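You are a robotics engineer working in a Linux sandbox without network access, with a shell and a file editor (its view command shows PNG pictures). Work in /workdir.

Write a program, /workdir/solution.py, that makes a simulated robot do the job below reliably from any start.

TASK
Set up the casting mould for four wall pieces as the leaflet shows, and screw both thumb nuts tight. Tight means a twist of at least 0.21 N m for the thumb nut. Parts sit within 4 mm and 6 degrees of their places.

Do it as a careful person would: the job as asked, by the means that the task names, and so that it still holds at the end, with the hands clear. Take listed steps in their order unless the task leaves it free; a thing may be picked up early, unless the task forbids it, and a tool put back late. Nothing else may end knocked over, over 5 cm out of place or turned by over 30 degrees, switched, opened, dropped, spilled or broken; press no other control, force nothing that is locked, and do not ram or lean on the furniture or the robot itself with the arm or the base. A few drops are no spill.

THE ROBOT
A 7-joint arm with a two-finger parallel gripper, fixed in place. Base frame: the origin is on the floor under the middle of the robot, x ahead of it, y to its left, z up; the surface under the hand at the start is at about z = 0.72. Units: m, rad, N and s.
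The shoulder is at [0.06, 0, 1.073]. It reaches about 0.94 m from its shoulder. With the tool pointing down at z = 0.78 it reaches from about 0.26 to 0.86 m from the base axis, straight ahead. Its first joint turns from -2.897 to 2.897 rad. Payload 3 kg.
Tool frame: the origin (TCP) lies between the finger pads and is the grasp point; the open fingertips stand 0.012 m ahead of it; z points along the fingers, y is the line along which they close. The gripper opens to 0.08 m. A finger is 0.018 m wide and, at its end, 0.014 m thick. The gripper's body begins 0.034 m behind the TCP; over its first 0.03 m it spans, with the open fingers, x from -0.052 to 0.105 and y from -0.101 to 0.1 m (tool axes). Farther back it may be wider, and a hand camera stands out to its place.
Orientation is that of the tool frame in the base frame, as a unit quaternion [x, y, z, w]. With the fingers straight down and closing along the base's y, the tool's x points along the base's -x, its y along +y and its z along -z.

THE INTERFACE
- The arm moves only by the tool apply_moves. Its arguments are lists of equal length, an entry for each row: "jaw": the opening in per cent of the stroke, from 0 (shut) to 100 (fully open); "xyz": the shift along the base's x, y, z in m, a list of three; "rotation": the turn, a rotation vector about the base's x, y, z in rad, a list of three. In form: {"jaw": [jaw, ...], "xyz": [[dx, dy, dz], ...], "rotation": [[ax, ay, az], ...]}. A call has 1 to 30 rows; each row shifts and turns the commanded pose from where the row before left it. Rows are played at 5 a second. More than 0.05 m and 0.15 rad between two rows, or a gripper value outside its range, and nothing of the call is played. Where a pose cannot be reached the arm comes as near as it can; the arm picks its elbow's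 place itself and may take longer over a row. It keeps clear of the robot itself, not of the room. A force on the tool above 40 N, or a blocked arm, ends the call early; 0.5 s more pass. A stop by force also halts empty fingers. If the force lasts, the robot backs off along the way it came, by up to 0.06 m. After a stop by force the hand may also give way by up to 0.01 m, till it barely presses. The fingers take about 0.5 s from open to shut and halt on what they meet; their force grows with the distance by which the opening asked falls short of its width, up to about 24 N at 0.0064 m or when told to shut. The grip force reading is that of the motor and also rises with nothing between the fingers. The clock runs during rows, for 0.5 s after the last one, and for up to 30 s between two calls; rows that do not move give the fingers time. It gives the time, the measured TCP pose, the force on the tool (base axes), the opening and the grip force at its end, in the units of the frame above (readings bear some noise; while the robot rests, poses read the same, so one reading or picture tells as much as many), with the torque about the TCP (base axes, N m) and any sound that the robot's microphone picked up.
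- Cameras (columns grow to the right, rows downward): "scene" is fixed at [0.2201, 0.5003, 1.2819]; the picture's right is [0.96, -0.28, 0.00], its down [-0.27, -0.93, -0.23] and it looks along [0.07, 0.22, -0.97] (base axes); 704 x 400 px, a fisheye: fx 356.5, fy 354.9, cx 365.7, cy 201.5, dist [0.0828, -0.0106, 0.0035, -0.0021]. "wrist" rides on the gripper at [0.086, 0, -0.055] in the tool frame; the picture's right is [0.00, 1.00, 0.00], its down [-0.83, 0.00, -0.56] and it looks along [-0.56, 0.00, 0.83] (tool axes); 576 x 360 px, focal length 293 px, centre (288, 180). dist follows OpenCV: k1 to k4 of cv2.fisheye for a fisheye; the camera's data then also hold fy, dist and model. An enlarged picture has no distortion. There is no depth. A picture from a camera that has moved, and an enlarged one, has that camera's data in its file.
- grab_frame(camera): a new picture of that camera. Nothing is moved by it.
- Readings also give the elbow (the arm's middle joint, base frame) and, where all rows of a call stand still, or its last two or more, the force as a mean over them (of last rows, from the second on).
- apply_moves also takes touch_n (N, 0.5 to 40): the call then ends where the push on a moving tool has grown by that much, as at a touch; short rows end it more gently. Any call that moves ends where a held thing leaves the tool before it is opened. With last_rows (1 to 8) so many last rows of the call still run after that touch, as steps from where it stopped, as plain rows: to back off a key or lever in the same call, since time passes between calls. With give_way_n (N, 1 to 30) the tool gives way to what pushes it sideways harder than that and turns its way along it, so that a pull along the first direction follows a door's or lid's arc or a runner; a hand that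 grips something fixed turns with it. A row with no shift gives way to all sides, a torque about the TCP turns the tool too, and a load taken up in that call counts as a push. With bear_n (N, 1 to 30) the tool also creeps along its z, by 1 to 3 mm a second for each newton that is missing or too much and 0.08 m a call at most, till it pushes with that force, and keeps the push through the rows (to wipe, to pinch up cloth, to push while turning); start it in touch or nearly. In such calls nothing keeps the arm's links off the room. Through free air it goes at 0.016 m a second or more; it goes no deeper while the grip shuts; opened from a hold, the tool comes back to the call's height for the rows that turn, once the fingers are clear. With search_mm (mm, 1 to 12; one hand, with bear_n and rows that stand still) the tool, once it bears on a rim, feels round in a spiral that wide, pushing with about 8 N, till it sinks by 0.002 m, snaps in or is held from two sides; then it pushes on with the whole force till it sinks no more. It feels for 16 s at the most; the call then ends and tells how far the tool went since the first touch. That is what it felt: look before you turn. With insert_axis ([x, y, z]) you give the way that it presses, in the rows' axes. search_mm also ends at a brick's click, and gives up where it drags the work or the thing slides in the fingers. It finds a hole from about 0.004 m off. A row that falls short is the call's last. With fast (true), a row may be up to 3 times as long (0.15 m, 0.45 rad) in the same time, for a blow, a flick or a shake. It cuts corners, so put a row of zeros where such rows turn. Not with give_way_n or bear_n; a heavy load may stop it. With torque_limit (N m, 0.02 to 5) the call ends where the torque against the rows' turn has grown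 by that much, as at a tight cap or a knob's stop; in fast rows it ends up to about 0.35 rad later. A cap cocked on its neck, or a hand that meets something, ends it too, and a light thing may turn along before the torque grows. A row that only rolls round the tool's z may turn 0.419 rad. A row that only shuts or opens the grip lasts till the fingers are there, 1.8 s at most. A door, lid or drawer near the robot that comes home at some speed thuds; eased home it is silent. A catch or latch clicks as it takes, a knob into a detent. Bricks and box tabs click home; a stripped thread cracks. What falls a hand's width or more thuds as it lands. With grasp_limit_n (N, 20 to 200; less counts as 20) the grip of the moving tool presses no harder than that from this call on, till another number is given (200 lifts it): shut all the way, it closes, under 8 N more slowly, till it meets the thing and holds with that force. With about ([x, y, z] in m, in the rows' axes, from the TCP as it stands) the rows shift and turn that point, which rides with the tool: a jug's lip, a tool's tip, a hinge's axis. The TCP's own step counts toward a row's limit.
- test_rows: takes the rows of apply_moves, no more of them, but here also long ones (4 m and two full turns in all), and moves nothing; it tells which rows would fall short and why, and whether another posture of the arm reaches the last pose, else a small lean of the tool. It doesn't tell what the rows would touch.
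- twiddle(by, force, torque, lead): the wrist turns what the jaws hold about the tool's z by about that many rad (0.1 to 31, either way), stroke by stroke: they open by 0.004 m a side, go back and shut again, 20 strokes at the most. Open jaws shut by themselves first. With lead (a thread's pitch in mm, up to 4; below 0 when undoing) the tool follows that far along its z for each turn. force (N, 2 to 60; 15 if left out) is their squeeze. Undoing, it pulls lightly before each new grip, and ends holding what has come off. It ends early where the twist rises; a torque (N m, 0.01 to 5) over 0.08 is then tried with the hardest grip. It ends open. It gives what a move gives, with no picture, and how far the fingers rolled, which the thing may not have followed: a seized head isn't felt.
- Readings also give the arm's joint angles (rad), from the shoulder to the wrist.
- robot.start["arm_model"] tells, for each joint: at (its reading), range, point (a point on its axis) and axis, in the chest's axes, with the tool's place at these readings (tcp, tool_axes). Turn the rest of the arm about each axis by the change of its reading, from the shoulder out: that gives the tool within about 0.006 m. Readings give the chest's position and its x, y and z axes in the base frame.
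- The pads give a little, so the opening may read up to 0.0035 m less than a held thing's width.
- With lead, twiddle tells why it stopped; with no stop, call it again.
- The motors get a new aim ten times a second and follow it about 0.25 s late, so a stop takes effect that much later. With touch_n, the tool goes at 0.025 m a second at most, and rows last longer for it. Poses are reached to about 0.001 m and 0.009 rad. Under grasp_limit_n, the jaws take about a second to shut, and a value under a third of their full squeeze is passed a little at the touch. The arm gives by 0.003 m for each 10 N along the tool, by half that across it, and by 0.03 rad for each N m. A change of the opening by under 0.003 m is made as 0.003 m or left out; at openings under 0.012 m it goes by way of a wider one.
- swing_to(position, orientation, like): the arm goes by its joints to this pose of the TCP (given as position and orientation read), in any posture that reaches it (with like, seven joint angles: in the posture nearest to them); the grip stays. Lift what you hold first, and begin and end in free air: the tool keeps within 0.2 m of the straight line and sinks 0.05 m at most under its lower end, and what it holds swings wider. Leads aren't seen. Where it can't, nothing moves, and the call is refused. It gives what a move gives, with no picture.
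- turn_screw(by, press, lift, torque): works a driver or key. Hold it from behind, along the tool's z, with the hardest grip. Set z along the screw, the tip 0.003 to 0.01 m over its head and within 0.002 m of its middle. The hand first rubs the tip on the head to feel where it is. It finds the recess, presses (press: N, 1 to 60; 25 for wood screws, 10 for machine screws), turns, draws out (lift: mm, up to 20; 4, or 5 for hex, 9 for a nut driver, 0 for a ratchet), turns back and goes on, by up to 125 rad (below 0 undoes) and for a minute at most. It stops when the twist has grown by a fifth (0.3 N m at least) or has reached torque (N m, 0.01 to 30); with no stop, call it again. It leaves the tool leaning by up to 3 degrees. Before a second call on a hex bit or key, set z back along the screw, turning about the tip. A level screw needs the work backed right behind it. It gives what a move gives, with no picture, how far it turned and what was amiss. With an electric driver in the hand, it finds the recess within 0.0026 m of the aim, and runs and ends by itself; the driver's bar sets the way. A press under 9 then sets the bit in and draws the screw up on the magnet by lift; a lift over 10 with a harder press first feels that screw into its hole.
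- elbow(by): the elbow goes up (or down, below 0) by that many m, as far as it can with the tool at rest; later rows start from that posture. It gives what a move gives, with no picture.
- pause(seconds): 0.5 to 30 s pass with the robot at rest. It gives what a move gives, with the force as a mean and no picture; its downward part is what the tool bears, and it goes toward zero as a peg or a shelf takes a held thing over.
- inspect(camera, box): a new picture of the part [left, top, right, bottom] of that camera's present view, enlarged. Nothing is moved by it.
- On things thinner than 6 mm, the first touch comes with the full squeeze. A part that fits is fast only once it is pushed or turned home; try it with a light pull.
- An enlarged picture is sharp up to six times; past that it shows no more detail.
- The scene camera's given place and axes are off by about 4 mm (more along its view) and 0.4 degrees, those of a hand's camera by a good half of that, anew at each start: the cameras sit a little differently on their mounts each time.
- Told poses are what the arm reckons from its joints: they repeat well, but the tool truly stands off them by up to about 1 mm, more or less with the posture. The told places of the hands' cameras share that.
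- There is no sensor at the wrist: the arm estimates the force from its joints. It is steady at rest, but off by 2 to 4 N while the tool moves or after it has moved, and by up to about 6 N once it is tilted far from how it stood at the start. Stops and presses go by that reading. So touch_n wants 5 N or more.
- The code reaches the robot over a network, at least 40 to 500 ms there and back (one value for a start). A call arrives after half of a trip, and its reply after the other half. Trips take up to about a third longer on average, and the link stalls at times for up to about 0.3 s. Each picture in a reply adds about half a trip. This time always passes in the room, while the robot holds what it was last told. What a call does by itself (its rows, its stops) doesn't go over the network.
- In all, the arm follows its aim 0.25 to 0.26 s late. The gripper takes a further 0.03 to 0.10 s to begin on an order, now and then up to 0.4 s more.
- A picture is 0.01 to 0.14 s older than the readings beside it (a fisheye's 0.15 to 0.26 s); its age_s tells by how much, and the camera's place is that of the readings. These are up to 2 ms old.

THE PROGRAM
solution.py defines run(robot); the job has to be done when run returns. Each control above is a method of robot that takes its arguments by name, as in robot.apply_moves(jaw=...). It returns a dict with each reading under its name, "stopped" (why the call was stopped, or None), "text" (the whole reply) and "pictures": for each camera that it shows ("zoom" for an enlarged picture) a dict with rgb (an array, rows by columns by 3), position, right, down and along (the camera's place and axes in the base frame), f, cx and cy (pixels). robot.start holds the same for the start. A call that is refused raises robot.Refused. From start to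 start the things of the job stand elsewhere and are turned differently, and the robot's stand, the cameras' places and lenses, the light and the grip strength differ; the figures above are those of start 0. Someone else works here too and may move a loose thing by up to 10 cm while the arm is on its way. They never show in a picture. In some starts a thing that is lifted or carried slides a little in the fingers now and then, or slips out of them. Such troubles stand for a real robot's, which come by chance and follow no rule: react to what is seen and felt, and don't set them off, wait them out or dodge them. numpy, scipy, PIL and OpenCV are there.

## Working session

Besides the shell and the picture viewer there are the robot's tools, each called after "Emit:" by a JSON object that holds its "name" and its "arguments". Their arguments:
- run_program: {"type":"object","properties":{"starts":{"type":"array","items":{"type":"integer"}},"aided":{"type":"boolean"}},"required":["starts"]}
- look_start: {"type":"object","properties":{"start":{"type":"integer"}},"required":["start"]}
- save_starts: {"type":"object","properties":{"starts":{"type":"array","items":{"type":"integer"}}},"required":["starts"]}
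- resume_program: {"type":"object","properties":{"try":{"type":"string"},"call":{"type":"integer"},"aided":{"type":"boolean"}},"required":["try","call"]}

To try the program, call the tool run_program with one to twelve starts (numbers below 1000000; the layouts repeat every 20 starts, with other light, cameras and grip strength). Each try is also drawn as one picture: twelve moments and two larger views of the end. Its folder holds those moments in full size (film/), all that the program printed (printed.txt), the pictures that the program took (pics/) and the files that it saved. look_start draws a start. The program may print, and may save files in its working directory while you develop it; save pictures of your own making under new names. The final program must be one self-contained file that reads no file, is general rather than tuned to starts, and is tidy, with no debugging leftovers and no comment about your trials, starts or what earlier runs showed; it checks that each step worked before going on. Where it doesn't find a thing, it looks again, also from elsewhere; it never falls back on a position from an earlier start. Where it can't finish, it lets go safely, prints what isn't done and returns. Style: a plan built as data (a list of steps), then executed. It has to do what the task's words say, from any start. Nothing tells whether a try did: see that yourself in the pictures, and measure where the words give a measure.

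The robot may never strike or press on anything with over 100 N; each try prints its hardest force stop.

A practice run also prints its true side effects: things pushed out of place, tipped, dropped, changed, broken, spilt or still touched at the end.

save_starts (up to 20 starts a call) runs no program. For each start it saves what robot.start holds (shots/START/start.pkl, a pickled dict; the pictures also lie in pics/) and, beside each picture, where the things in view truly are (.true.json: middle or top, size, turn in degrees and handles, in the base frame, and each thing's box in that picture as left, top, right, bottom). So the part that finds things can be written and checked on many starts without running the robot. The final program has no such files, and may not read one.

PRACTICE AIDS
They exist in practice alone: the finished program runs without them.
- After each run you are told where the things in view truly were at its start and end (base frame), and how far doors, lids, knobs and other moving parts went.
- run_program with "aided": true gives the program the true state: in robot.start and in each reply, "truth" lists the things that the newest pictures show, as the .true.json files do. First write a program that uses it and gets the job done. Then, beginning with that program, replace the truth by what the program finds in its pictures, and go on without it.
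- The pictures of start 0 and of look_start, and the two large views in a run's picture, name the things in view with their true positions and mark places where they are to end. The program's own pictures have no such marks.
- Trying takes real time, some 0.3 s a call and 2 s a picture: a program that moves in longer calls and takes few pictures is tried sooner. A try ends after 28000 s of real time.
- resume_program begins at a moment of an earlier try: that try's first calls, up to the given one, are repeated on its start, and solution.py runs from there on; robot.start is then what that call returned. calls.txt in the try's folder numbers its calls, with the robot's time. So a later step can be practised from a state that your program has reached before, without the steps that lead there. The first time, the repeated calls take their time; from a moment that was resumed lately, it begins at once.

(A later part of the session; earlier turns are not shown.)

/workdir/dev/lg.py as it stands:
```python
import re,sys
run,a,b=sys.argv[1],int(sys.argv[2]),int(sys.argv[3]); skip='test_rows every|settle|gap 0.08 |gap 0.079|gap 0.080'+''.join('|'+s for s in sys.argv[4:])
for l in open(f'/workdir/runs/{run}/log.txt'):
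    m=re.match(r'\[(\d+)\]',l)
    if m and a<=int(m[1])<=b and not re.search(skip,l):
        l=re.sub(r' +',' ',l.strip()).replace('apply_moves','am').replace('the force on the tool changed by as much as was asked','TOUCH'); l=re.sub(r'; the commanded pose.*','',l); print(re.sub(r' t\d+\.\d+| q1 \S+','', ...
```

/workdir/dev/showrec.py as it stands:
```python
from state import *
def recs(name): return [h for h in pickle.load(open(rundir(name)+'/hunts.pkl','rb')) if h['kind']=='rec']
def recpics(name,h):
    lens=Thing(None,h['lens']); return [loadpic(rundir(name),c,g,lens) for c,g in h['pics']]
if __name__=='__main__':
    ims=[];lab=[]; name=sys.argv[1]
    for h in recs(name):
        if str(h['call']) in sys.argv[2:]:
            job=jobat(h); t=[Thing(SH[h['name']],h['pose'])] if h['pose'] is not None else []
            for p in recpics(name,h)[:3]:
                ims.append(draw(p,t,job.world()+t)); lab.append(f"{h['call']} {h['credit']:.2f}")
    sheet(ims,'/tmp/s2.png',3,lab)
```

View /workdir/runs/024_start118/film.png

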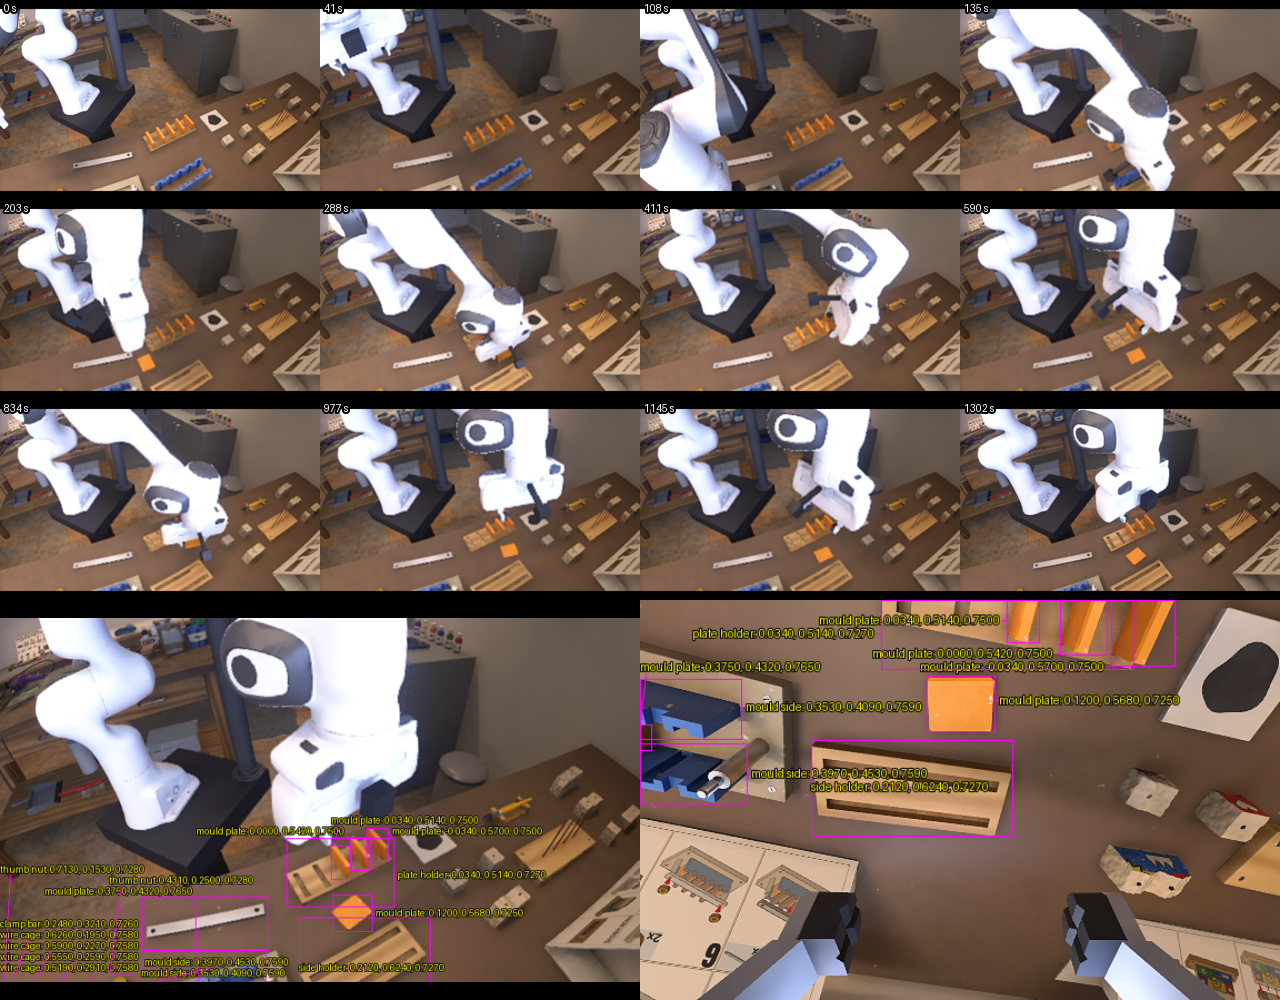

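```bash
cd /workdir/dev; python lg.py 024_start123 255 441 'fit ' 'am [0-9]+ \[' | cut -c1-230 | head -70
```

```text
[255] checked cage 0.21 from 322.4 145.4 47.7 / -0.1 -0.0 -65.2 grip 0.0 0.0 -0.5 / 0.0 -0.0 180.0 w 12 open 24 tilt 0.00 (0.1s)
[256] am 24 [0.6348, 0.3783, 0.8299] F [0.4, -1.3, 0.2] gap 0.0244 stops so far: 1, the hardest at 40 N
[257] am 4 {'touch_n': 12} [0.6348, 0.3786, 0.8162] F [0.3, -0.5, 0.7] gap 0.0244 stops so far: 1, the hardest at 40 N
[260] am 2 [0.6346, 0.3778, 0.8107] F [-0.1, -1.4, 1.9] gap 0.0244 stops so far: 1, the hardest at 40 N
[261] am 2 [0.6356, 0.3778, 0.8094] F [-0.2, -1.0, 1.5] gap 0.0244 stops so far: 1, the hardest at 40 N
[262] am 2 [0.6352, 0.378, 0.8107] F [0.3, 0.0, -1.1] gap 0.0244 stops so far: 1, the hardest at 40 N
[263] am 2 [0.6354, 0.3773, 0.8096] F [0.5, -0.1, -1.2] gap 0.0244 stops so far: 1, the hardest at 40 N
[264] am 7 {'touch_n': 10} [0.6344, 0.3776, 0.7875] F [2.3, -0.7, 2.1] gap 0.0244 stops so far: 1, the hardest at 40 N
[265] am 3 [0.6343, 0.3777, 0.7878] F [1.9, -0.1, 2.8] gap 0.0112 stops so far: 1, the hardest at 40 N
[266] am 6 [0.6345, 0.3778, 0.8126] F [-0.3, 0.4, -0.4] gap 0.0112 stops so far: 1, the hardest at 40 N
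[267] am 21 [0.2906, 0.515, 0.8748] F [2.4, 0.7, -0.3] gap 0.0112 stops so far: 1, the hardest at 40 N
[268] am 4 {'touch_n': 12} [0.2912, 0.5151, 0.8626] F [0.5, 1.4, 1.3] gap 0.0112 stops so far: 1, the hardest at 40 N
[270] feel cage True grip 0.5 0.4 -0.8 / -0.1 0.6 179.8 (0.6s)
[271] am 3 [0.2912, 0.5147, 0.8558] F [0.8, 0.5, 1.6] gap 0.0115 stops so far: 1, the hardest at 40 N
[272] am 2 [0.2921, 0.5138, 0.8558] F [0.0, 0.1, 0.6] gap 0.0115 stops so far: 1, the hardest at 40 N
[273] am 2 [0.291, 0.515, 0.8556] F [1.1, -0.6, 0.2] gap 0.0115 stops so far: 1, the hardest at 40 N
[274] am 19 {'touch_n': 10} [0.2912, 0.5157, 0.8038] F [1.2, -2.1, 4.3] gap 0.0115 stops so far: 1, the hardest at 40 N
[274] lower height 0.3 short -0.2 (0.0s)
[275] am 3 [0.2909, 0.5149, 0.803] F [0.9, -3.0, 1.1] gap 0.0185 stops so far: 1, the hardest at 40 N
[276] am 7 [0.2913, 0.5145, 0.8578] F [0.6, 2.0, -0.6] gap 0.0185 stops so far: 1, the hardest at 40 N
[278] offset_from_seat -0.0 -0.0 0.8 / 0.0 -0.5 -0.1 (0.8s)
[278] STEP hang cage 3 in its notches
[280] checked cage 0.21 from 278.8 125.2 48.0 / -0.0 -0.1 -65.1 grip 0.0 0.0 -0.5 / 0.0 -0.0 180.0 w 12 open 24 tilt 0.00 (0.1s)
[281] am 21 [0.5903, 0.394, 0.8286] F [-1.6, -0.6, 1.3] gap 0.0244 stops so far: 1, the hardest at 40 N
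[282] am 4 {'touch_n': 12} [0.5904, 0.3939, 0.8156] F [0.2, -0.5, 0.5] gap 0.0244 stops so far: 1, the hardest at 40 N
[285] am 2 [0.5901, 0.3944, 0.8107] F [0.7, -0.6, 0.1] gap 0.0244 stops so far: 1, the hardest at 40 N
[286] am 7 {'touch_n': 10} [0.5897, 0.395, 0.7885] F [2.4, -0.4, 2.5] gap 0.0244 stops so far: 1, the hardest at 40 N
[287] am 3 [0.5897, 0.3949, 0.7886] F [2.3, -0.5, 2.6] gap 0.0112 stops so far: 1, the hardest at 40 N
[288] am 6 [0.5895, 0.3949, 0.8131] F [-0.1, -0.9, -1.7] gap 0.0112 stops so far: 1, the hardest at 40 N
[289] am 18 [0.3168, 0.4899, 0.8749] F [-0.1, -0.3, 3.2] gap 0.0112 stops so far: 1, the hardest at 40 N
[290] am 4 {'touch_n': 12} [0.317, 0.4897, 0.863] F [1.5, -1.0, 1.6] gap 0.0112 stops so far: 1, the hardest at 40 N
[292] feel cage True grip -0.2 0.2 -0.1 / -0.2 0.2 179.9 (0.6s)
[293] am 3 [0.3171, 0.4897, 0.8566] F [-2.0, -1.5, 0.6] gap 0.0112 stops so far: 1, the hardest at 40 N
[294] am 19 {'touch_n': 10} [0.3175, 0.4895, 0.8048] F [0.2, -0.5, 1.8] gap 0.0112 stops so far: 1, the hardest at 40 N
[294] lower height 0.3 short 0.1 (0.0s)
[295] am 3 [0.3175, 0.4894, 0.8036] F [0.0, -0.7, -0.5] gap 0.0182 stops so far: 1, the hardest at 40 N
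[296] am 7 [0.3174, 0.4893, 0.8587] F [0.6, -2.1, -0.8] gap 0.0182 stops so far: 1, the hardest at 40 N
[298] offset_from_seat 0.0 0.1 0.1 / 0.1 0.1 -0.1 (0.8s)
[298] STEP hang cage 4 in its notches
[300] checked cage 0.20 from 234.6 105.1 48.6 / 0.1 -0.2 -65.1 grip 0.0 0.0 -0.5 / 0.0 -0.0 180.0 w 12 open 24 tilt 0.00 (0.1s)
[301] am 19 [0.5449, 0.4111, 0.8287] F [1.5, -1.6, 2.7] gap 0.0244 stops so far: 1, the hardest at 40 N
[302] am 4 {'touch_n': 12} [0.5447, 0.4112, 0.8161] F [1.6, -2.0, 1.0] gap 0.0244 stops so far: 1, the hardest at 40 N
[305] am 2 [0.5448, 0.4113, 0.8102] F [-0.7, -0.9, 0.4] gap 0.0244 stops so far: 1, the hardest at 40 N
[306] am 7 {'touch_n': 10} [0.5446, 0.4109, 0.7874] F [0.6, 0.5, 0.9] gap 0.0244 stops so far: 1, the hardest at 40 N
[307] am 3 [0.5445, 0.4109, 0.7875] F [0.4, 0.6, 1.2] gap 0.0115 stops so far: 1, the hardest at 40 N
[308] am 6 [0.5443, 0.4111, 0.8127] F [-0.3, 1.2, -0.3] gap 0.0115 stops so far: 1, the hardest at 40 N
[309] am 7 [0.5106, 0.4255, 0.9097] F [0.3, -0.9, 1.2] gap 0.0165 heard: thud | stops so far: 1, the hardest at 40 N
[309] INJECT cage tool over table 190
[310] am 4 [0.5107, 0.4262, 0.9218] F [0.5, -1.7, -1.9] gap 0.0165 stops so far: 1, the hardest at 40 N
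[311] am 3 [0.5107, 0.4257, 0.9217] F [0.2, -1.6, -1.3] gap 0.0 stops so far: 1, the hardest at 40 N
[311] !! hang cage 4 in its notches: the cage has slipped out
[312] am 7 [0.5107, 0.4257, 0.9618] F [-0.7, -0.6, -0.9] gap 0.0 stops so far: 1, the hardest at 40 N
[321] recognise cage reach 150 credit 1.69 479.9 445.4 732.5 / -65.3 -39.5 51.5 (7.4s)
[323] checked cage 27.69 from 164.5 83.4 -7.7 / -49.5 -67.0 88.7 grip -39.4 -4.0 -5.6 / 71.1 20.6 -26.0 w 30 open 37 tilt 0.00 vague DETOUR -264.0 -111.9 -4.0 / -26.3 91.2 -123.5 topples (6.0s)
[324] am 16 [0.4662, 0.4079, 0.8063] F [1.1, 0.6, 1.4] gap 0.037 stops so far: 1, the hardest at 40 N
[325] am 10 {'touch_n': 12} [0.4665, 0.4079, 0.762] F [2.6, 0.7, 1.7] gap 0.037 stops so far: 1, the hardest at 40 N
[327] !! hang cage 4 in its notches: the cage has moved
[328] am 7 [0.4664, 0.4085, 0.8019] F [0.4, -0.8, 0.4] gap 0.037 stops so far: 1, the hardest at 40 N
[330] checked cage 26.35 from 163.4 76.7 -3.3 / -49.9 -67.2 88.9 grip 12.3 -8.4 -10.5 / 73.5 1.3 -0.5 w 29 open 36 tilt 0.00 vague DETOUR -264.0 -111.9 -4.3 / -26.1 91.5 -123.0 topples (7.2s)
[331] am 20 [0.4905, 0.4465, 0.8117] F [0.5, -1.9, 0.6] gap 0.037 stops so far: 1, the hardest at 40 N
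[332] am 10 {'touch_n': 12} [0.4912, 0.4463, 0.77] F [-1.8, -1.2, 1.0] gap 0.037 stops so far: 1, the hardest at 40 N
[335] am 2 [0.4931, 0.4473, 0.7685] F [0.7, -0.7, 1.6] gap 0.037 stops so far: 1, the hardest at 40 N
[336] am 2 [0.4943, 0.4471, 0.7675] F [0.9, -1.2, 2.3] gap 0.037 stops so far: 1, the hardest at 40 N
[337] am 7 {'touch_n': 10} [0.494, 0.4472, 0.7456] F [0.0, -1.8, 2.2] gap 0.037 stops so far: 1, the hardest at 40 N
[338] am 3 [0.494, 0.4472, 0.7456] F [-0.1, -1.9, 2.2] gap 0.0 stops so far: 1, the hardest at 40 N
[339] am 3 [0.4939, 0.4472, 0.7456] F [1.4, -1.1, 2.0] gap 0.0361 stops so far: 1, the hardest at 40 N
[339] !! hang cage 4 in its notches: the cage was missed by the fingers
[340] am 7 [0.4939, 0.4471, 0.7855] F [-0.3, -0.3, -0.9] gap 0.0361 stops so far: 1, the hardest at 40 N
[341] am 6 [0.4947, 0.4477, 0.9102] F [-0.5, -0.9, 0.4] gap 0.0361 stops so far: 1, the hardest at 40 N
[350] recognise cage reach 150 credit 3.05 480.0 445.6 729.2 / -72.5 -43.1 49.8 (8.3s)
```

```bash
cd /workdir/dev; python lg.py 024_start121 370 660 'fit ' 'am [0-9]+ ' | cut -c1-230 | head -60; echo; python lg.py 024_start122 405 560 'fit ' 'am [0-9]+ ' | cut -c1-230 | head -40
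```

```text
[370] am 2 [0.4545, 0.2724, 0.7577] F [1.5, -0.2, -2.0] gap 0.0425
[371] am 2 [0.4544, 0.2725, 0.7576] F [1.7, -0.3, -1.8] gap 0.0425
[372] am 2 [0.4551, 0.2724, 0.7575] F [1.3, -0.1, -1.3] gap 0.0425
[373] am 7 {'touch_n': 10} [0.4542, 0.2727, 0.7348] F [0.2, -1.1, -0.9] gap 0.0425
[374] am 3 [0.4541, 0.2726, 0.7348] F [0.3, -1.3, -0.9] gap 0.0285
[375] am 6 [0.4544, 0.2727, 0.7601] F [0.5, -1.1, -2.3] gap 0.0285
[376] am 3 [0.4547, 0.2728, 0.81] F [0.6, -1.2, -1.4] gap 0.0363
[376] INJECT nut tool over table 90
[377] am 4 [0.4545, 0.2727, 0.8218] F [0.9, -1.1, -1.8] gap 0.0363
[378] am 3 [0.4545, 0.2727, 0.8217] F [0.9, -1.2, -1.8] gap 0.0
[378] !! screw the left thumb nut tight: the nut has slipped out
[379] am 7 [0.4551, 0.2728, 0.8624] F [0.1, -0.9, -1.2] gap 0.0
[380] am 3 [0.4549, 0.2725, 0.9102] F [0.4, -0.4, -1.8] gap 0.0
[389] recognise nut reach 150 credit 8.36 455.0 272.2 737.0 / 0.2 -0.5 -4.0 (4.5s)
[391] checked nut 0.00 from 120.9 -155.7 -4.1 / 0.5 -0.5 40.9 grip 0.0 0.0 -1.5 / 0.0 -0.0 90.0 w 31 open 43 tilt 0.01 (0.3s)
[392] am 17 [0.4543, 0.272, 0.7786] F [0.1, -0.7, -1.0] gap 0.0431
[393] am 4 {'touch_n': 12} [0.4548, 0.272, 0.7641] F [-0.4, -1.4, -1.4] gap 0.0431
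[396] am 2 [0.4547, 0.2724, 0.7579] F [0.2, -1.2, -1.5] gap 0.0431
[397] am 2 [0.4552, 0.2729, 0.7578] F [-0.3, -1.0, -1.6] gap 0.0431
[398] am 2 [0.4556, 0.272, 0.7579] F [0.0, -1.2, -1.7] gap 0.0431
[399] am 2 [0.4552, 0.273, 0.7571] F [0.2, -1.1, -2.0] gap 0.0431
[400] am 7 {'touch_n': 10} [0.4549, 0.2731, 0.7348] F [0.7, 0.1, -1.1] gap 0.0431
[401] am 3 [0.4548, 0.2731, 0.7347] F [0.8, -0.1, -1.1] gap 0.0285
[402] am 6 [0.4554, 0.2727, 0.7599] F [-0.7, -0.9, -2.5] gap 0.0285
[403] am 5 [0.455, 0.2725, 0.8603] F [0.5, -1.2, -0.3] gap 0.0363 heard: thud
[403] INJECT nut tool over table 140
[404] am 4 [0.4551, 0.2726, 0.8715] F [0.3, -0.9, -1.7] gap 0.0363
[405] am 3 [0.4552, 0.2725, 0.8715] F [0.4, -0.6, -1.8] gap 0.0
[405] !! screw the left thumb nut tight: the nut has slipped out
[406] am 7 [0.4547, 0.2725, 0.9116] F [-0.2, -0.5, -1.0] gap 0.0
[415] recognise nut reach 150 credit 8.10 455.2 271.2 736.7 / -0.0 0.0 3.7 (4.6s)
[417] checked nut 0.00 from 121.8 -156.2 -4.4 / 0.1 -0.0 48.6 grip 0.0 0.0 -1.5 / 0.0 -0.0 90.0 w 31 open 43 tilt 0.00 (0.3s)
[418] am 28 [0.4557, 0.2715, 0.7783] F [0.0, -0.4, -1.9] gap 0.0431
[419] am 4 {'touch_n': 12} [0.4562, 0.2716, 0.764] F [-0.1, -0.9, -1.8] gap 0.0431
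[422] am 2 [0.456, 0.2714, 0.7578] F [0.1, 0.1, -0.7] gap 0.0431
[423] am 2 [0.4561, 0.2713, 0.7579] F [-0.1, -0.1, -0.5] gap 0.0431
[424] am 7 {'touch_n': 10} [0.4559, 0.2715, 0.7351] F [0.8, -0.6, -1.4] gap 0.0431
[425] am 3 [0.4558, 0.2716, 0.7351] F [1.0, -0.7, -1.5] gap 0.0295
[426] am 6 [0.4554, 0.2716, 0.7604] F [0.8, -0.9, -3.0] gap 0.0295
[427] am 11 [0.4548, 0.3697, 0.9096] F [0.2, -1.4, -2.0] gap 0.0363 heard: thud
[427] INJECT nut tool over table 190
[428] am 4 [0.455, 0.3694, 0.9216] F [0.0, -0.3, -1.7] gap 0.0363
[429] am 3 [0.455, 0.3695, 0.9217] F [0.0, -0.3, -1.7] gap 0.0
[429] !! screw the left thumb nut tight: the nut has slipped out
[430] am 7 [0.4554, 0.3695, 0.9617] F [0.2, -1.1, -2.5] gap 0.0
[439] recognise nut reach 150 credit 5.06 423.0 361.4 720.8 / -179.7 2.8 0.2 (3.8s)
[441] checked nut 5.00 from 400.2 122.4 -4.4 / 0.1 -0.1 60.3 grip -4.0 0.0 1.4 / 46.6 -0.0 -173.9 w 31 open 43 tilt 0.52 DETOUR -105.5 -192.6 -5.1 / 0.1 0.0 -0.0 (5.9s)
[442] am 27 [0.8449, 0.271, 0.7797] F [0.4, -0.8, -0.7] gap 0.0431
[443] am 4 {'touch_n': 12} [0.8456, 0.271, 0.7654] F [-0.4, -0.2, -1.3] gap 0.0431
[446] am 2 [0.8442, 0.2712, 0.7596] F [0.0, -1.1, -1.6] gap 0.0431
[447] am 2 [0.8464, 0.2696, 0.7605] F [0.0, -0.9, -1.7] gap 0.0431
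[448] am 2 [0.8446, 0.2706, 0.7604] F [0.4, -0.8, -2.2] gap 0.0431
[449] am 2 [0.8453, 0.2698, 0.7599] F [0.2, -0.4, -2.0] gap 0.0431
[450] am 7 {'touch_n': 10} [0.8452, 0.2696, 0.7384] F [0.0, -0.7, -0.9] gap 0.0431
[451] am 3 [0.8452, 0.2696, 0.7384] F [0.0, -0.8, -0.9] gap 0.0304
[452] am 6 [0.8456, 0.2697, 0.7629] F [0.1, -1.7, -3.0] gap 0.0304
[453] am 30 [0.2658, 0.4084, 0.8684] F [1.8, 0.2, -2.9] gap 0.0298
[454] am 5 [0.2659, 0.4086, 0.8126] F [1.5, -0.1, -3.0] gap 0.0298
[456] feel nut True grip -4.5 -0.1 2.5 / 46.9 -0.1 -173.1 (0.7s)
[457] am 6 {'touch_n': 12} [0.2658, 0.4088, 0.7743] F [0.7, 0.0, -2.3] gap 0.0298

[407] am 2 [0.6784, 0.3114, 0.7577] F [-0.6, 0.0, 0.5] gap 0.0425
[408] am 2 [0.6784, 0.3111, 0.7566] F [0.0, 0.7, 0.4] gap 0.0425
[409] am 2 [0.6791, 0.3101, 0.758] F [-0.1, 0.8, 0.0] gap 0.0425
[410] am 2 [0.6784, 0.3113, 0.7578] F [-0.5, 0.3, -0.4] gap 0.0425
[411] am 7 {'touch_n': 10} [0.6774, 0.3113, 0.7355] F [1.0, 1.3, 1.1] gap 0.0425
[412] am 3 [0.6776, 0.3113, 0.7359] F [0.6, 1.0, 3.3] gap 0.0281
[413] am 6 [0.6779, 0.3109, 0.7605] F [0.7, 1.1, -0.7] gap 0.0281
[414] am 14 [0.5203, 0.4573, 0.9102] F [0.7, 0.0, 0.2] gap 0.0363 heard: thud
[414] INJECT nut tool over table 190
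[415] am 4 [0.5208, 0.4572, 0.9227] F [-0.3, 0.2, -0.7] gap 0.0363
[416] am 3 [0.5208, 0.4572, 0.9226] F [-0.4, 0.1, -0.7] gap 0.0
[416] !! screw the left thumb nut tight: the nut has slipped out
[417] am 7 [0.5207, 0.4571, 0.9626] F [-0.5, 0.4, -0.1] gap 0.0
[426] recognise nut reach 150 credit 0.00 (3.6s)
[426] recognise nut reach 280 credit 0.00 (5.0s)
[435] recognise nut reach 150 credit 0.00 (3.5s)
[455] recognise nut reach 600 credit 0.00 (34.0s)
[464] recognise nut reach 150 credit 0.03 462.1 401.1 733.6 / -178.7 -0.2 -2.5 (3.3s)
[464] recognise nut reach 280 credit 0.00 (4.4s)
[473] recognise nut reach 150 credit 0.00 (2.9s)
[494] recognise nut reach 600 credit 1.63 1050.6 -108.2 720.6 / -176.0 -24.0 6.7 (33.1s)
[504] recognise nut reach 150 credit 2.79 1063.8 -165.4 736.1 / -3.5 -2.6 -2.8 (3.9s)
[513] recognise nut reach 150 credit 3.73 1065.2 -165.8 734.6 / -5.6 -6.0 -4.5 (5.2s)
[515] checked nut 0.58 from 218.9 -216.8 -4.8 / 0.1 -0.1 45.5 grip 0.0 0.0 -1.5 / -0.0 -0.0 -150.0 w 31 open 43 tilt 0.00 (0.3s)
[516] am 30 [0.4627, 0.1556, 0.9105] F [1.1, 1.2, -0.3] gap 0.0429
[517] am 14 [0.4111, 0.1576, 0.7764] F [0.3, 0.5, 0.7] gap 0.0429
[518] am 4 {'touch_n': 12} [0.4116, 0.1583, 0.7621] F [0.1, 0.7, 0.8] gap 0.0429
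[521] am 2 [0.4125, 0.1594, 0.7577] F [0.9, 0.6, 1.3] gap 0.0429
[522] am 7 {'touch_n': 10} [0.4126, 0.1593, 0.7354] F [0.9, 0.8, 0.3] gap 0.0429
[523] am 3 [0.4126, 0.1592, 0.7355] F [0.9, 0.7, 0.2] gap 0.0292
[524] am 6 [0.4124, 0.159, 0.7606] F [0.1, 0.0, -2.5] gap 0.0292
[525] am 27 [0.3371, 0.54, 0.8701] F [0.5, 1.1, 0.4] gap 0.0292
[526] am 4 {'touch_n': 12} [0.3375, 0.5395, 0.8567] F [0.0, 0.8, -0.3] gap 0.0292
[528] feel nut True grip 0.3 0.1 -1.9 / 0.2 0.1 -149.9 (0.6s)
[529] am 3 [0.3373, 0.5397, 0.8501] F [0.5, 1.1, 0.1] gap 0.0292
[530] am 9 {'touch_n': 10} [0.3366, 0.5396, 0.8391] F [-2.9, -0.4, 0.7] gap 0.0285
[530] lower height 0 short -0.4 (0.0s)
[531] am 18 {'bear_n': 5, 'torque_limit': 0.2} [0.3357, 0.5407, 0.8386] F [-1.6, 0.0, 2.7] gap 0.0285
[532] am 4 [0.3357, 0.5407, 0.8386] F [-0.6, 3.2, -3.0] gap 0.0285
[532] start_thread True (0.0s)
```

```bash
cd /workdir/dev; python showrec.py 024_start122 426 513; python lg.py 024_start121 455 660 'fit ' ' am ' '^\[[0-9]+\] am' | cut -c1-230 | head -60; cat ../src/b_vision.py
```

```text
[456] feel nut True grip -4.5 -0.1 2.5 / 46.9 -0.1 -173.1 (0.7s)
[457] am 6 {'touch_n': 12} [0.2658, 0.4088, 0.7743] F [0.7, 0.0, -2.3] gap 0.0298
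[458] am 13 {'touch_n': 10} [0.2656, 0.4087, 0.7392] F [1.7, 0.7, -2.3] gap 0.0298
[459] am 3 [0.2656, 0.4087, 0.7392] F [1.7, 0.6, -1.7] gap 0.0369
[460] am 8 [0.2654, 0.4087, 0.7991] F [1.0, -0.2, -2.5] gap 0.0369
[462] checked nut 0.00 from -105.5 -192.6 -5.1 / 0.1 0.0 -0.0 grip 0.0 0.0 -1.5 / 0.0 -0.0 150.0 w 31 open 43 tilt 0.00 (0.3s)
[463] am 26 [0.2679, 0.4061, 0.7768] F [-0.5, -1.5, -1.2] gap 0.0428
[464] am 4 {'touch_n': 12} [0.2687, 0.4053, 0.7629] F [-0.7, -1.3, -1.8] gap 0.0428
[467] am 2 [0.2688, 0.4052, 0.7578] F [-0.3, -0.7, -1.3] gap 0.0428
[468] am 7 {'touch_n': 10} [0.2687, 0.4049, 0.7353] F [0.2, -0.2, -0.5] gap 0.0428
[469] am 3 [0.2687, 0.405, 0.7353] F [0.3, 0.0, -0.5] gap 0.0285
[470] am 6 [0.2687, 0.4056, 0.7602] F [0.5, -1.0, -1.5] gap 0.0285
[471] am 17 [0.406, 0.5413, 0.8698] F [-0.8, -1.3, -1.3] gap 0.0285
[472] am 4 {'touch_n': 12} [0.406, 0.5414, 0.8566] F [0.2, -2.3, -0.9] gap 0.0285
[474] feel nut True grip -0.8 0.4 -2.0 / -0.4 0.1 150.6 (0.6s)
[475] am 3 [0.4055, 0.5424, 0.8492] F [0.7, -1.1, -0.8] gap 0.0285
[476] am 8 {'touch_n': 10} [0.4055, 0.5426, 0.8398] F [0.2, -1.4, -1.6] gap 0.0285
[476] lower height 0 short 0.2 (0.0s)
[477] am 18 {'bear_n': 5, 'torque_limit': 0.2} [0.4078, 0.5401, 0.8382] F [0.4, -4.3, 5.4] gap 0.0285
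[478] am 4 [0.4078, 0.5401, 0.8382] F [2.3, -4.5, -2.0] gap 0.0285
[478] start_thread True (0.0s)
[479] am 3 [0.4078, 0.54, 0.8382] F [0.7, -0.4, -0.9] gap 0.0375
[480] am 2 [0.4049, 0.5428, 0.84] F [0.4, -0.9, -1.7] gap 0.0375
[481] am 2 [0.4062, 0.5411, 0.8382] F [0.2, -0.6, -1.3] gap 0.0375
[482] twiddle 0 {'by': 25, 'force': 20, 'torque': 0.3, 'lead': 1.25} [0.4061, 0.5413, 0.8346] F [0.4, -0.9, -1.2] gap 0.0446 fingers rolled: 16.406 | strokes: 6
[483] twiddle 0 {'by': 25, 'force': 20, 'torque': 0.3, 'lead': 1.25} [0.4063, 0.5407, 0.8314] F [0.0, 0.4, -0.7] gap 0.0446 fingers rolled: 15.708 | strokes: 6
[484] twiddle 0 {'by': 25, 'force': 20, 'torque': 0.3, 'lead': 1.25} [0.4064, 0.5407, 0.8302] F [0.3, -0.9, -1.8] gap 0.0446 fingers rolled: 3.211 | strokes: 4 | stopped: the twist at the wrist rose to the torque asked for
[485] am 6 [0.4062, 0.5405, 0.87] F [0.3, -1.5, -0.8] gap 0.0446
[487] offset_from_seat 0.1 -0.4 0.0 / 0.3 0.5 -8.9 (0.4s)
[487] STEP screw the right thumb nut tight
[489] checked nut 15.68 from 34.5 -114.8 -21.5 / -166.8 -66.0 0.4 grip -1.7 1.0 -18.5 / -161.1 43.2 43.2 w 31 open 43 tilt 0.52 DETOUR -98.2 -192.3 -6.9 / 25.8 95.1 22.6 topples (2.0s)
[490] am 28 [0.4214, 0.3606, 0.7814] F [0.0, -1.2, -1.0] gap 0.0446
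[491] am 4 {'touch_n': 12} [0.4212, 0.3608, 0.7675] F [-0.3, -0.9, -0.6] gap 0.0446
[494] am 2 [0.4212, 0.3603, 0.7614] F [0.0, -0.7, -1.6] gap 0.0446
[495] am 7 {'touch_n': 10} [0.4219, 0.3609, 0.7393] F [0.9, 0.1, -1.3] gap 0.0446
[496] am 3 [0.4218, 0.3609, 0.7392] F [0.7, 0.0, -1.3] gap 0.0288
[497] am 6 [0.4218, 0.3605, 0.7639] F [0.2, -0.8, -2.2] gap 0.0288
[498] am 30 [0.2799, 0.4095, 0.9105] F [1.9, 0.1, -4.3] gap 0.0279
[499] am 12 [0.2614, 0.4125, 0.8141] F [0.9, -0.1, -4.7] gap 0.0279
[501] feel nut True grip -3.0 1.2 -18.7 / -160.1 44.5 46.4 (0.6s)
[502] am 6 {'touch_n': 12} [0.2603, 0.4127, 0.7765] F [1.6, 0.0, -3.7] gap 0.0279
[503] am 13 {'touch_n': 10} [0.2606, 0.4127, 0.7419] F [2.3, 1.1, -3.4] gap 0.0279
[504] am 3 [0.2605, 0.4127, 0.7419] F [2.4, 1.1, -2.6] gap 0.0369
[505] am 8 [0.2614, 0.4137, 0.8017] F [0.6, 0.1, -3.2] gap 0.0369
[505] !! screw the right thumb nut tight: the nut has to be looked at again
[506] am 7 [0.2622, 0.414, 0.8417] F [1.3, 0.4, -2.6] gap 0.0369
[507] am 4 [0.2622, 0.4138, 0.9104] F [1.4, 0.3, -2.9] gap 0.0369
[516] recognise nut reach 150 credit 0.00 (3.7s)
[516] recognise nut reach 280 credit 0.34 265.1 406.1 721.2 / 178.9 0.2 -7.2 (4.3s)
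[525] recognise nut reach 150 credit 6.00 272.5 401.1 735.5 / 53.9 72.6 -13.3 (3.2s)
[527] checked nut 8.09 from -99.9 -193.0 -6.8 / 22.6 88.3 22.2 grip -8.2 4.8 -4.0 / -76.4 20.5 132.3 w 31 open 43 tilt 0.53 DETOUR -104.1 -192.3 -4.8 / 4.3 14.7 29.9 topples (1.8s)
[528] am 19 [0.2706, 0.4049, 0.7869] F [-0.2, -1.5, 0.9] gap 0.0431
[529] am 4 {'touch_n': 12} [0.2703, 0.4051, 0.7737] F [-0.8, -1.9, 0.2] gap 0.0431
[532] am 2 [0.2707, 0.4049, 0.7672] F [-0.7, -2.0, 0.1] gap 0.0431
[533] am 7 {'touch_n': 10} [0.2697, 0.4042, 0.7449] F [-1.3, -2.4, -1.0] gap 0.0431
[534] am 3 [0.2697, 0.4041, 0.7449] F [-1.5, -2.8, -1.0] gap 0.0282
[535] am 6 [0.2705, 0.4039, 0.7697] F [-2.1, -2.4, -1.7] gap 0.0282
[536] am 27 [0.2704, 0.4042, 0.8888] F [-1.1, -2.1, -0.2] gap 0.0 heard: thud | stopped in row 6: the held thing left the tool
[536] !! screw the right thumb nut tight: the nut has slipped out
[537] am 7 [0.2709, 0.4043, 0.9288] F [-1.8, -1.9, -0.1] gap 0.0


# ---------------------------------------------------------------- vision

class Picture:
    """A picture of the wrist camera. The lens thing's pose is the error of the camera's mount."""

    def __init__(self, data, gap, lens):
        self.rgb = data["rgb"].astype(np.float32)
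        self.size = np.array(self.rgb.shape[1::-1])
        self.f, self.centre = data["f"], np.array([data["cx"], data["cy"]]) - 0.5
        axes = np.column_stack([data[key] for key in ("right", "down", "along")])
        self.told = pose(*np.multiply(data["position"], 1000), *Rotation.from_matrix(axes).as_rotvec())
        self.tool = self.told @ inv(MOUNT)
        self.fingers = Thing(fingers(round(gap)), self.tool)
        self.lens = lens

    @property
    def camera(self):
        return self.told @ self.lens.pose

    def project(self, points):
        q = carry(inv(self.camera), points)
        return self.centre + self.f * q[..., :2] / np.maximum(q[..., 2:], 1)

    def scale(self, points):
        """Pixels to the mm at these points."""
        return self.f / np.maximum(carry(inv(self.camera), points)[..., 2], 1)

    def shows(self, points, world, margin=5):
        uv = self.project(points)
        seen = ((uv > margin) & (uv < self.size - margin)).all(1)
        seen[seen] = visible(points[seen], self.camera[:3, 3], [self.fingers, *world])
        return seen

    def rays(self, uv):
        """The directions in which these pixels look."""
        flat = (uv - self.centre) / self.f
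        return np.concatenate([flat, np.ones_like(flat[..., :1])], -1) @ self.camera[:3, :3].T

    def field(self, blur):
        """The edge field of the blurred picture, as two planes."""
        field = edge_field(cv2.GaussianBlur(self.rgb, (0, 0), blur), 5.0 / max(blur, 1) ** 0.7)
        return np.dstack([field.real, field.imag]).astype(np.float32)

    def agreement(self, field, points, tangents):
        """How well the field bears out rows of edge points: 1 at the best."""
        uv = self.project(points)
        along = (self.project(points + tangents) - uv) @ np.array([1, 1j], np.complex64)
        across = -along ** 2 / (np.abs(along) ** 2 + 1e-9)
        found = np.concatenate([lookup(field, uv[k:k + 30000]) for k in range(0, len(uv), 30000)])
        return found[..., 0] * across.real + found[..., 1] * across.imag

    def normals(self, points, tangents):
        along = self.project(points + 0.1 * tangents) - self.project(points)
        return along[:, ::-1] * [1, -1] / (norm(along)[:, None] + 1e-9)

    def unmasked(self, things=()):
        """1 where the fingers and these things leave the view free."""
        mask = np.ones(self.rgb.shape[:2], np.uint8)
        for thing in (self.fingers, *things):
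            for box in thing.shape.corners.reshape(-1, 8, 3):
                outline = cv2.convexHull(self.project(carry(thing.pose, box)).astype(np.int32))
                cv2.fillConvexPoly(mask, outline, 0)
        return cv2.erode(mask, np.ones((9, 9), np.uint8))


def lookup(image, uv):
    """The image's values at an array of pixel positions; zero outside."""
    flat = uv.reshape(len(uv), -1, 2).astype(np.float32)
    return cv2.remap(image, flat, None, cv2.INTER_LINEAR).reshape(uv.shape[:-1] + image.shape[2:])


def slopes(image):
    return (cv2.Sobel(image, cv2.CV_32F, 1, 0) + 1j * cv2.Sobel(image, cv2.CV_32F, 0, 1)) / 8


def edge_field(image, faint):
    """exp(2i x the direction across the edge) wherever the image has an edge that is not faint."""
    square = (slopes(image) ** 2).sum(-1)
    return square / (np.abs(square) + faint ** 2)


def plan_views(pictures, height, corner, cells, cell):
    """Each picture laid onto a level plane, with a mask of the cells that it covers."""
    grid = np.array([[cell, 0, corner[0]], [0, cell, corner[1]], [0, 0, height], [0, 0, 1]])
    for picture in pictures:
        lens = np.array([[picture.f, 0, picture.centre[0]], [0, picture.f, picture.centre[1]], [0, 0, 1]])
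        warp = dict(M=lens @ inv(picture.camera)[:3] @ grid, dsize=tuple(cells),
                    flags=cv2.INTER_LINEAR | cv2.WARP_INVERSE_MAP)
        blur = 0.6 * cell * picture.f / (picture.camera[2, 3] - height)
        yield (cv2.warpPerspective(cv2.GaussianBlur(picture.rgb, (0, 0), blur), **warp),
               cv2.erode(cv2.warpPerspective(picture.unmasked(), **warp), np.ones((5, 5), np.uint8)))


def plan_edges(pictures, *plane):
    """The mean edge field of the pictures on a level plane."""
    total, count = 0, 0
    for image, covered in plan_views(pictures, *plane):
        total, count = total + covered * edge_field(image, 5.0), count + covered
    return (total / np.maximum(count, 1)).astype(np.complex64)


def busy_spots(pictures, height, centre, reach, cell=3.0):
    """Points at this height through which no picture sees a plain surface."""
    corner, cells = centre[:2] - reach, [int(2 * reach / cell)] * 2
    busy, count = True, 0
    for image, covered in plan_views(pictures, height, corner, cells, cell):
        sharp = covered * (np.abs(edge_field(image, 14.0)) > 0.5)
        busy, count = busy & (cv2.dilate(sharp, np.ones((5, 5), np.uint8)) >= covered), count + covered
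    solid = cv2.erode((busy & (count >= 2)).astype(np.uint8), np.ones((3, 3), np.uint8))
    rows, columns = np.nonzero(solid[::2, ::2])
    return np.column_stack([corner[0] + 2 * cell * columns, corner[1] + 2 * cell * rows, rows * 0 + height])


def search(things, pictures, table, centre, reach, yaws, cell, count=4):
    """Looks for a group of things, modelled about the origin, standing within reach of the centre.

    Returns the likeliest (score, pose) pairs.
    """
    points, tangents = edges_of(things)
    keep = np.abs(tangents[:, 2]) < 0.3
    for x, y in itertools.product((-2e4, 2e4), repeat=2):
        keep &= visible(points, [x, y, 1e5], things)
    spots, turns = points[keep, :2] @ [1, 1j], (tangents[keep, :2] @ [1j, -1]) ** 2
    heights = points[keep, 2]
    layer = np.round((heights.max() - heights) / 7)
    layers = [layer == k for k in np.unique(layer) if np.mean(layer == k) > 0.1]
    half = np.broadcast_to(reach, 2) + np.abs(spots).max()
    cells = [fft.next_fast_len(int(2 * h / cell) + 2) for h in half]
    corner = np.asarray(centre[:2]) - half
    spectra = [fft.fft2(plan_edges(pictures, table + np.median(heights[k]), corner, cells, cell))
               for k in layers]
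    best, best_yaw = np.full(cells[::-1], -1.0, np.float32), np.zeros(cells[::-1])
    for yaw in yaws:
        product = 0
        for k, spectrum in zip(layers, spectra):
            at = np.round(spots[k] * np.exp(1j * yaw) / cell)
            template = np.zeros(cells[::-1], np.complex64)
            np.add.at(template, (at.imag.astype(int), at.real.astype(int)), turns[k] * np.exp(2j * yaw))
            product = product + spectrum * np.conj(fft.fft2(template))
        score = fft.ifft2(product).real / np.sum(layers)
        best_yaw[score > best] = yaw
        best = np.maximum(best, score)
    x, y = np.meshgrid(corner[0] + cell * np.arange(cells[0]), corner[1] + cell * np.arange(cells[1]))
    best[(np.abs(np.dstack([x, y]) - centre[:2]) > reach).any(-1)] = -1
    found = []
    for _ in range(count):
        peak = np.unravel_index(best.argmax(), best.shape)
        found.append((best[peak], pose(x[peak], y[peak], table, rz=best_yaw[peak])))
        best[np.hypot(x - x[peak], y - y[peak]) < 25] = -1
    return found


def scan(things, pictures, world, pivot=np.eye(4), **spans):
    """Moves a group of things to the best pose of a grid round a pivot, given in its first member's frame.

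    Each span is (reach, step) for a shift along, or a turn about, one of the pivot's axes.
    """
    steps = [spans.get(axis, (0, 1)) for axis in ("x", "y", "z", "rx", "ry", "rz")]
    axes = [np.arange(-round(reach / step), round(reach / step) + 1) * step for reach, step in steps]
    grid = np.array(list(itertools.product(*axes)))
    turns = Rotation.from_rotvec(-grid[:, 3:]).as_matrix()
    anchor = things[0].pose @ pivot
    points, tangents = edges_of(things)
    coarseness = max(step for reach, step in steps[:3] if reach)
    score = np.zeros(len(grid))
    for picture in pictures:
        seen = np.flatnonzero(picture.shows(points, world))
        if len(seen) < 10:
            continue
        chosen = seen[np.linspace(0, len(seen) - 1, min(len(seen), 250)).astype(int)]
        field = picture.field(max(0.7, 0.3 * coarseness * np.median(picture.scale(points[chosen]))))
        for some in (slice(k, k + 300) for k in range(0, len(grid), 300)):
            moved = carry(inv(anchor), points[chosen]) @ turns[some] + grid[some, None, :3]
            turned = tangents[chosen] @ anchor[:3, :3] @ turns[some] @ anchor[:3, :3].T
            score[some] += len(seen) * picture.agreement(field, carry(anchor, moved), turned).mean(1)
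    score *= 1 - 0.04 * (norm(grid[:, :3]) / norm(grid[0, :3])) ** 2       # in doubt, they stay where they are
    shift(things, anchor @ pose(*grid[score.argmax()]) @ inv(anchor))


def unexplained(picture, world):
    """1 where a picture has no edge of a known thing, and neither the fingers nor the leaflet."""
    mask = np.ones(picture.rgb.shape[:2], np.uint8)
    points, tangents = edges_of(world)
    seen = picture.shows(points, world, 0)
    strokes = np.stack([picture.project(points[seen] + s * tangents[seen]) for s in (-1, 1)], 1)
    cv2.polylines(mask, np.round(strokes).astype(np.int32), False, 0, 2)
    return mask * picture.unmasked([t for t in world if t.shape.name == "leaflet"])


def straight_edges(picture, mask):
    """The ends of a picture's straight edges within the mask."""
    detector = cv2.createLineSegmentDetector()
    found = [detector.detect(picture.rgb[..., k].astype(np.uint8))[0] for k in (0, 2)]
    ends = np.concatenate([np.zeros((0, 1, 4))] + [f for f in found if f is not None]).reshape(-1, 2, 2)
    ends = ends[norm(ends[:, 1] - ends[:, 0]) > 12]
    along = np.linspace(ends[:, 0], ends[:, 1], 12, axis=1)
    return ends[lookup(mask, along).mean(1) > 0.4] if len(ends) else ends


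def edges_in_space(pictures, masks, table, centre, reach, count=30):
    """The ends of the plainest straight edges that several pictures share."""
    flat, found = [straight_edges(p, mask) for p, mask in zip(pictures, masks)], []
    for i, j in itertools.permutations(range(len(pictures)), 2):
        eye, other = pictures[i].camera[:3, 3], pictures[j].camera[:3, 3]
        rays = pictures[i].rays(flat[i])
        planes = np.cross(*pictures[j].rays(flat[j]).transpose(1, 0, 2))
        depth = planes @ (other - eye) / (rays @ planes.T + 1e-12)
        ends = eye + depth.transpose(0, 2, 1)[..., None] * rays[:, None]
        span = flat[j][:, 1] - flat[j][:, 0]
        share = ((pictures[j].project(ends) - flat[j][:, :1]) * span[:, None]).sum(-1) / norm(span)[:, None] ** 2
        keep = (np.abs(ends[..., 2] - table - 90) < 94) & (norm(ends[..., :2] - centre[:2]) < reach)
        found.append(ends[(keep & (np.abs(share - 0.5) < 0.7)).all(-1)])
    ends = np.concatenate(found)
    ends = ends[norm(ends[:, 1] - ends[:, 0]) > 15]
    if not len(ends):
        return []
    points, span = np.linspace(ends[:, 0], ends[:, 1], 12, axis=1), ends[:, 1] - ends[:, 0]
    scores = np.sort([p.agreement(p.field(0.8), points, span[:, None] / 100).mean(1) for p in pictures], axis=0)
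    merit, chosen = scores[-3:].mean(0) ** 2 * np.sqrt(np.minimum(norm(span), 80)), []
    while len(chosen) < count and merit.max() > 0:
        chosen.append(ends[merit.argmax()])
        merit[np.minimum(norm(ends - chosen[-1]).max(1), norm(ends[:, ::-1] - chosen[-1]).max(1)) < 5] = 0
    return chosen


def poses_on(shape, ends):
    """The poses of a shape in which one of its plain edges runs along the given one."""
    rolls = [pose(rx=angle) for angle in np.arange(0, 2 * PI, PI / 24)]
    length, poses = norm(ends[1] - ends[0]), [np.zeros((0, 4, 4))]
    for (a, b), (start, end) in itertools.product(shape.plain, (ends, ends[::-1])):
        spare = norm(b - a) - length
        if -8 < spare < 3 * length:
            slides = np.array([pose(-x) for x in np.linspace(0, spare, int(min(abs(spare) / 3, 12)) + 2)])
            laid = frame_along(start, end - start) @ slides[:, None] @ rolls @ inv(frame_along(a, b - a))
            poses.append(laid.reshape(-1, 4, 4))
    return np.concatenate(poses)


def guess_poses(shape, pictures, masks, table, centre, reach, count=36):
    """Likely poses of a thing that may lie or lean anyhow, from the edges within the masks."""
    some = np.linspace(0, len(shape.points) - 1, 110).astype(int)
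    eyes = Rotation.create_group("I").apply([[170, 290, 90]])
    in_sight = np.array([~Thing(shape, np.eye(4)).hides(shape.points[some], eye) for eye in eyes])
    fields = [picture.field(1.3) * mask[..., None] for picture, mask in zip(pictures, masks)]
    guesses = []
    for ends in edges_in_space(pictures, masks, table, centre, reach):
        poses = poses_on(shape, ends)
        poses = poses[(poses[:, 2, :3] @ shape.corners.T).min(1) + poses[:, 2, 3] > table - 7]
        if not len(poses):
            continue
        turns, scores = poses[:, :3, :3].transpose(0, 2, 1), 0
        points, tangents = shape.points[some] @ turns + poses[:, None, :3, 3], shape.tangents[some] @ turns
        for picture, field in zip(pictures, fields):
            towards = (turns @ (picture.camera[:3, 3] - poses[:, :3, 3])[..., None])[..., 0]
            borne = picture.agreement(field, points, tangents) - 0.15
            scores = scores + (borne * in_sight[(towards @ eyes.T).argmax(1)]).sum(1)
        for _ in range(3):
            best = scores.argmax()
            guesses.append((scores[best], poses[best]))
            scores[norm(points - points[best]).max(1) < 10] = -np.inf
    found = []
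    for score, guess in sorted(guesses, key=lambda option: -option[0]):
        if score > 0 and not any(near(guess, other, 4, 0.12) for other in found):
            found.append(guess)
    return found[:count]


@dataclass
class Marks:
    """Model points that a picture shows, and the edges that it has next to them."""
    picture: Picture
    points: np.ndarray
    normals: np.ndarray
    pixels: np.ndarray
    weights: np.ndarray
    misses: np.ndarray

    @classmethod
    def find(cls, things, picture, world, reach):
        points, tangents = edges_of(things)
        seen = picture.shows(points, world)
        if seen.sum() < 3:
            return None
        points, normals = points[seen], picture.normals(points[seen], tangents[seen])
        uv, scale = picture.project(points), picture.scale(points)
        limit = np.clip(reach * scale, 1.5, 25)[:, None]
        offsets = np.arange(-int(limit.max()) - 5, int(limit.max()) + 5.1, 0.5)
        lines = uv[:, None] + normals[:, None] * offsets[:, None]
        beside = (normals[:, ::-1] * [1, -1] * np.clip(0.35 * scale, 0.5, 1.5)[:, None])[:, None]
        profile = np.mean([lookup(picture.rgb, np.clip(lines + k * beside, 0, picture.size - 1))
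                           for k in range(-2, 3)], 0)
        slope = 2 * norm(ndimage.gaussian_filter1d(profile, 1.6, axis=1, order=1))
        before, here, after = slope[:, :-2], slope[:, 1:-1], slope[:, 2:]
        peaks = (here >= before) & (here > after) & (np.abs(offsets[1:-1]) <= limit)
        merit = peaks * np.minimum(here, 20) * np.exp(-(offsets[1:-1] / limit) ** 2)
        at = np.arange(len(points)), merit.argmax(1)
        offset = offsets[1:-1][at[1]] + 0.25 * (before - after)[at] / ((before + after - 2 * here)[at] - 1e-9)
        weights = peaks[at] * np.clip((here[at] - 2.5) / 8, 0, 1)
        offset = np.where(peaks[at], offset, 0)
        misses = np.where(weights > 0.1, np.abs(offset) / np.maximum(0.5 * scale, 0.8), np.inf)
        return cls(picture, carry(inv(things[0].pose), points), normals, uv + normals * offset[:, None],
                   weights, misses)

    def equations(self, anchor, pivot):
        """The misfits, and how they change with moves about the pivot and with the camera's pose."""
        to_camera, points = inv(self.picture.camera) @ anchor @ pivot, carry(inv(pivot), self.points)
        q = carry(to_camera, points)
        flat = q[:, :2] / q[:, 2:]
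        misfit = ((self.picture.centre + self.picture.f * flat - self.pixels) * self.normals).sum(1)
        g = self.picture.f / q[:, 2:] * np.column_stack([self.normals, -(self.normals * flat).sum(1)])
        h = g @ to_camera[:3, :3]
        return misfit, np.hstack([h, np.cross(points, h), -g, -np.cross(q, g)])


def marks_of(things, pictures, world, reach):
    return [m for m in (Marks.find(things, p, world, reach) for p in pictures) if m]


def fit(things, pictures, world, freedom, reaches=(1.5, 0.9, 0.6), lens_freedom=(0,) * 6, given=None,
        pivot=np.eye(4)):
    """Fits a group of things to the edges in the pictures, or to the given marks.

    freedom tells how far the group may be off, along and about the pivot's axes.
    Returns the share of its visible edges that the pictures bear out.
    """
    stiffness = 1 / np.maximum(np.r_[freedom, lens_freedom], 1e-7) ** 2
    lens, moved = pictures[0].lens, np.zeros(12)
    for reach in reaches:
        marks = given or marks_of(things, pictures, world, reach)
        for _ in range(4):
            normal, drive = np.diag(stiffness), stiffness * moved
            for m in marks:
                misfit, rates = m.equations(things[0].pose, pivot)
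                slack = np.maximum(0.3 * reach * m.picture.scale(carry(things[0].pose, m.points)), 0.6)
                weighted = rates.T * (0.25 * m.weights / (1 + (misfit / slack) ** 2))
                normal, drive = normal + weighted @ rates, drive + weighted @ misfit
            step = -np.linalg.solve(normal, drive)
            anchor = things[0].pose @ pivot
            shift(things, anchor @ pose(*step[:6]) @ inv(anchor))
            lens.pose = lens.pose @ pose(*step[6:])
            moved += step
    return support(things, pictures, world)


def support(things, pictures, world):
    """The share of the things' visible edges that the pictures bear out."""
    marks = marks_of(things, pictures, world, 1.5)
    return sum((m.misses < 1).sum() for m in marks) / max(sum(len(m.misses) for m in marks), 30)


def evidence(thing, pictures, masks, world):
    """The length of a thing's edges that a picture bears out within its mask, less that which it gainsays."""
    totals = []
    for picture, mask in zip(pictures, masks):
        for m in marks_of([thing], [picture], world + [thing], 1.5):
            uv = picture.project(carry(thing.pose, m.points))
            cells = np.round(uv / (2.5 * picture.scale(thing.middle())))
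            hits, misses = (lookup(mask, uv) > 0) & (m.misses < 1), m.misses > 1.5
            totals.append(2.5 * (len(np.unique(cells[hits], axis=0)) - len(np.unique(cells[misses], axis=0))))
    return sum(totals) / max(len(totals), 3)
```

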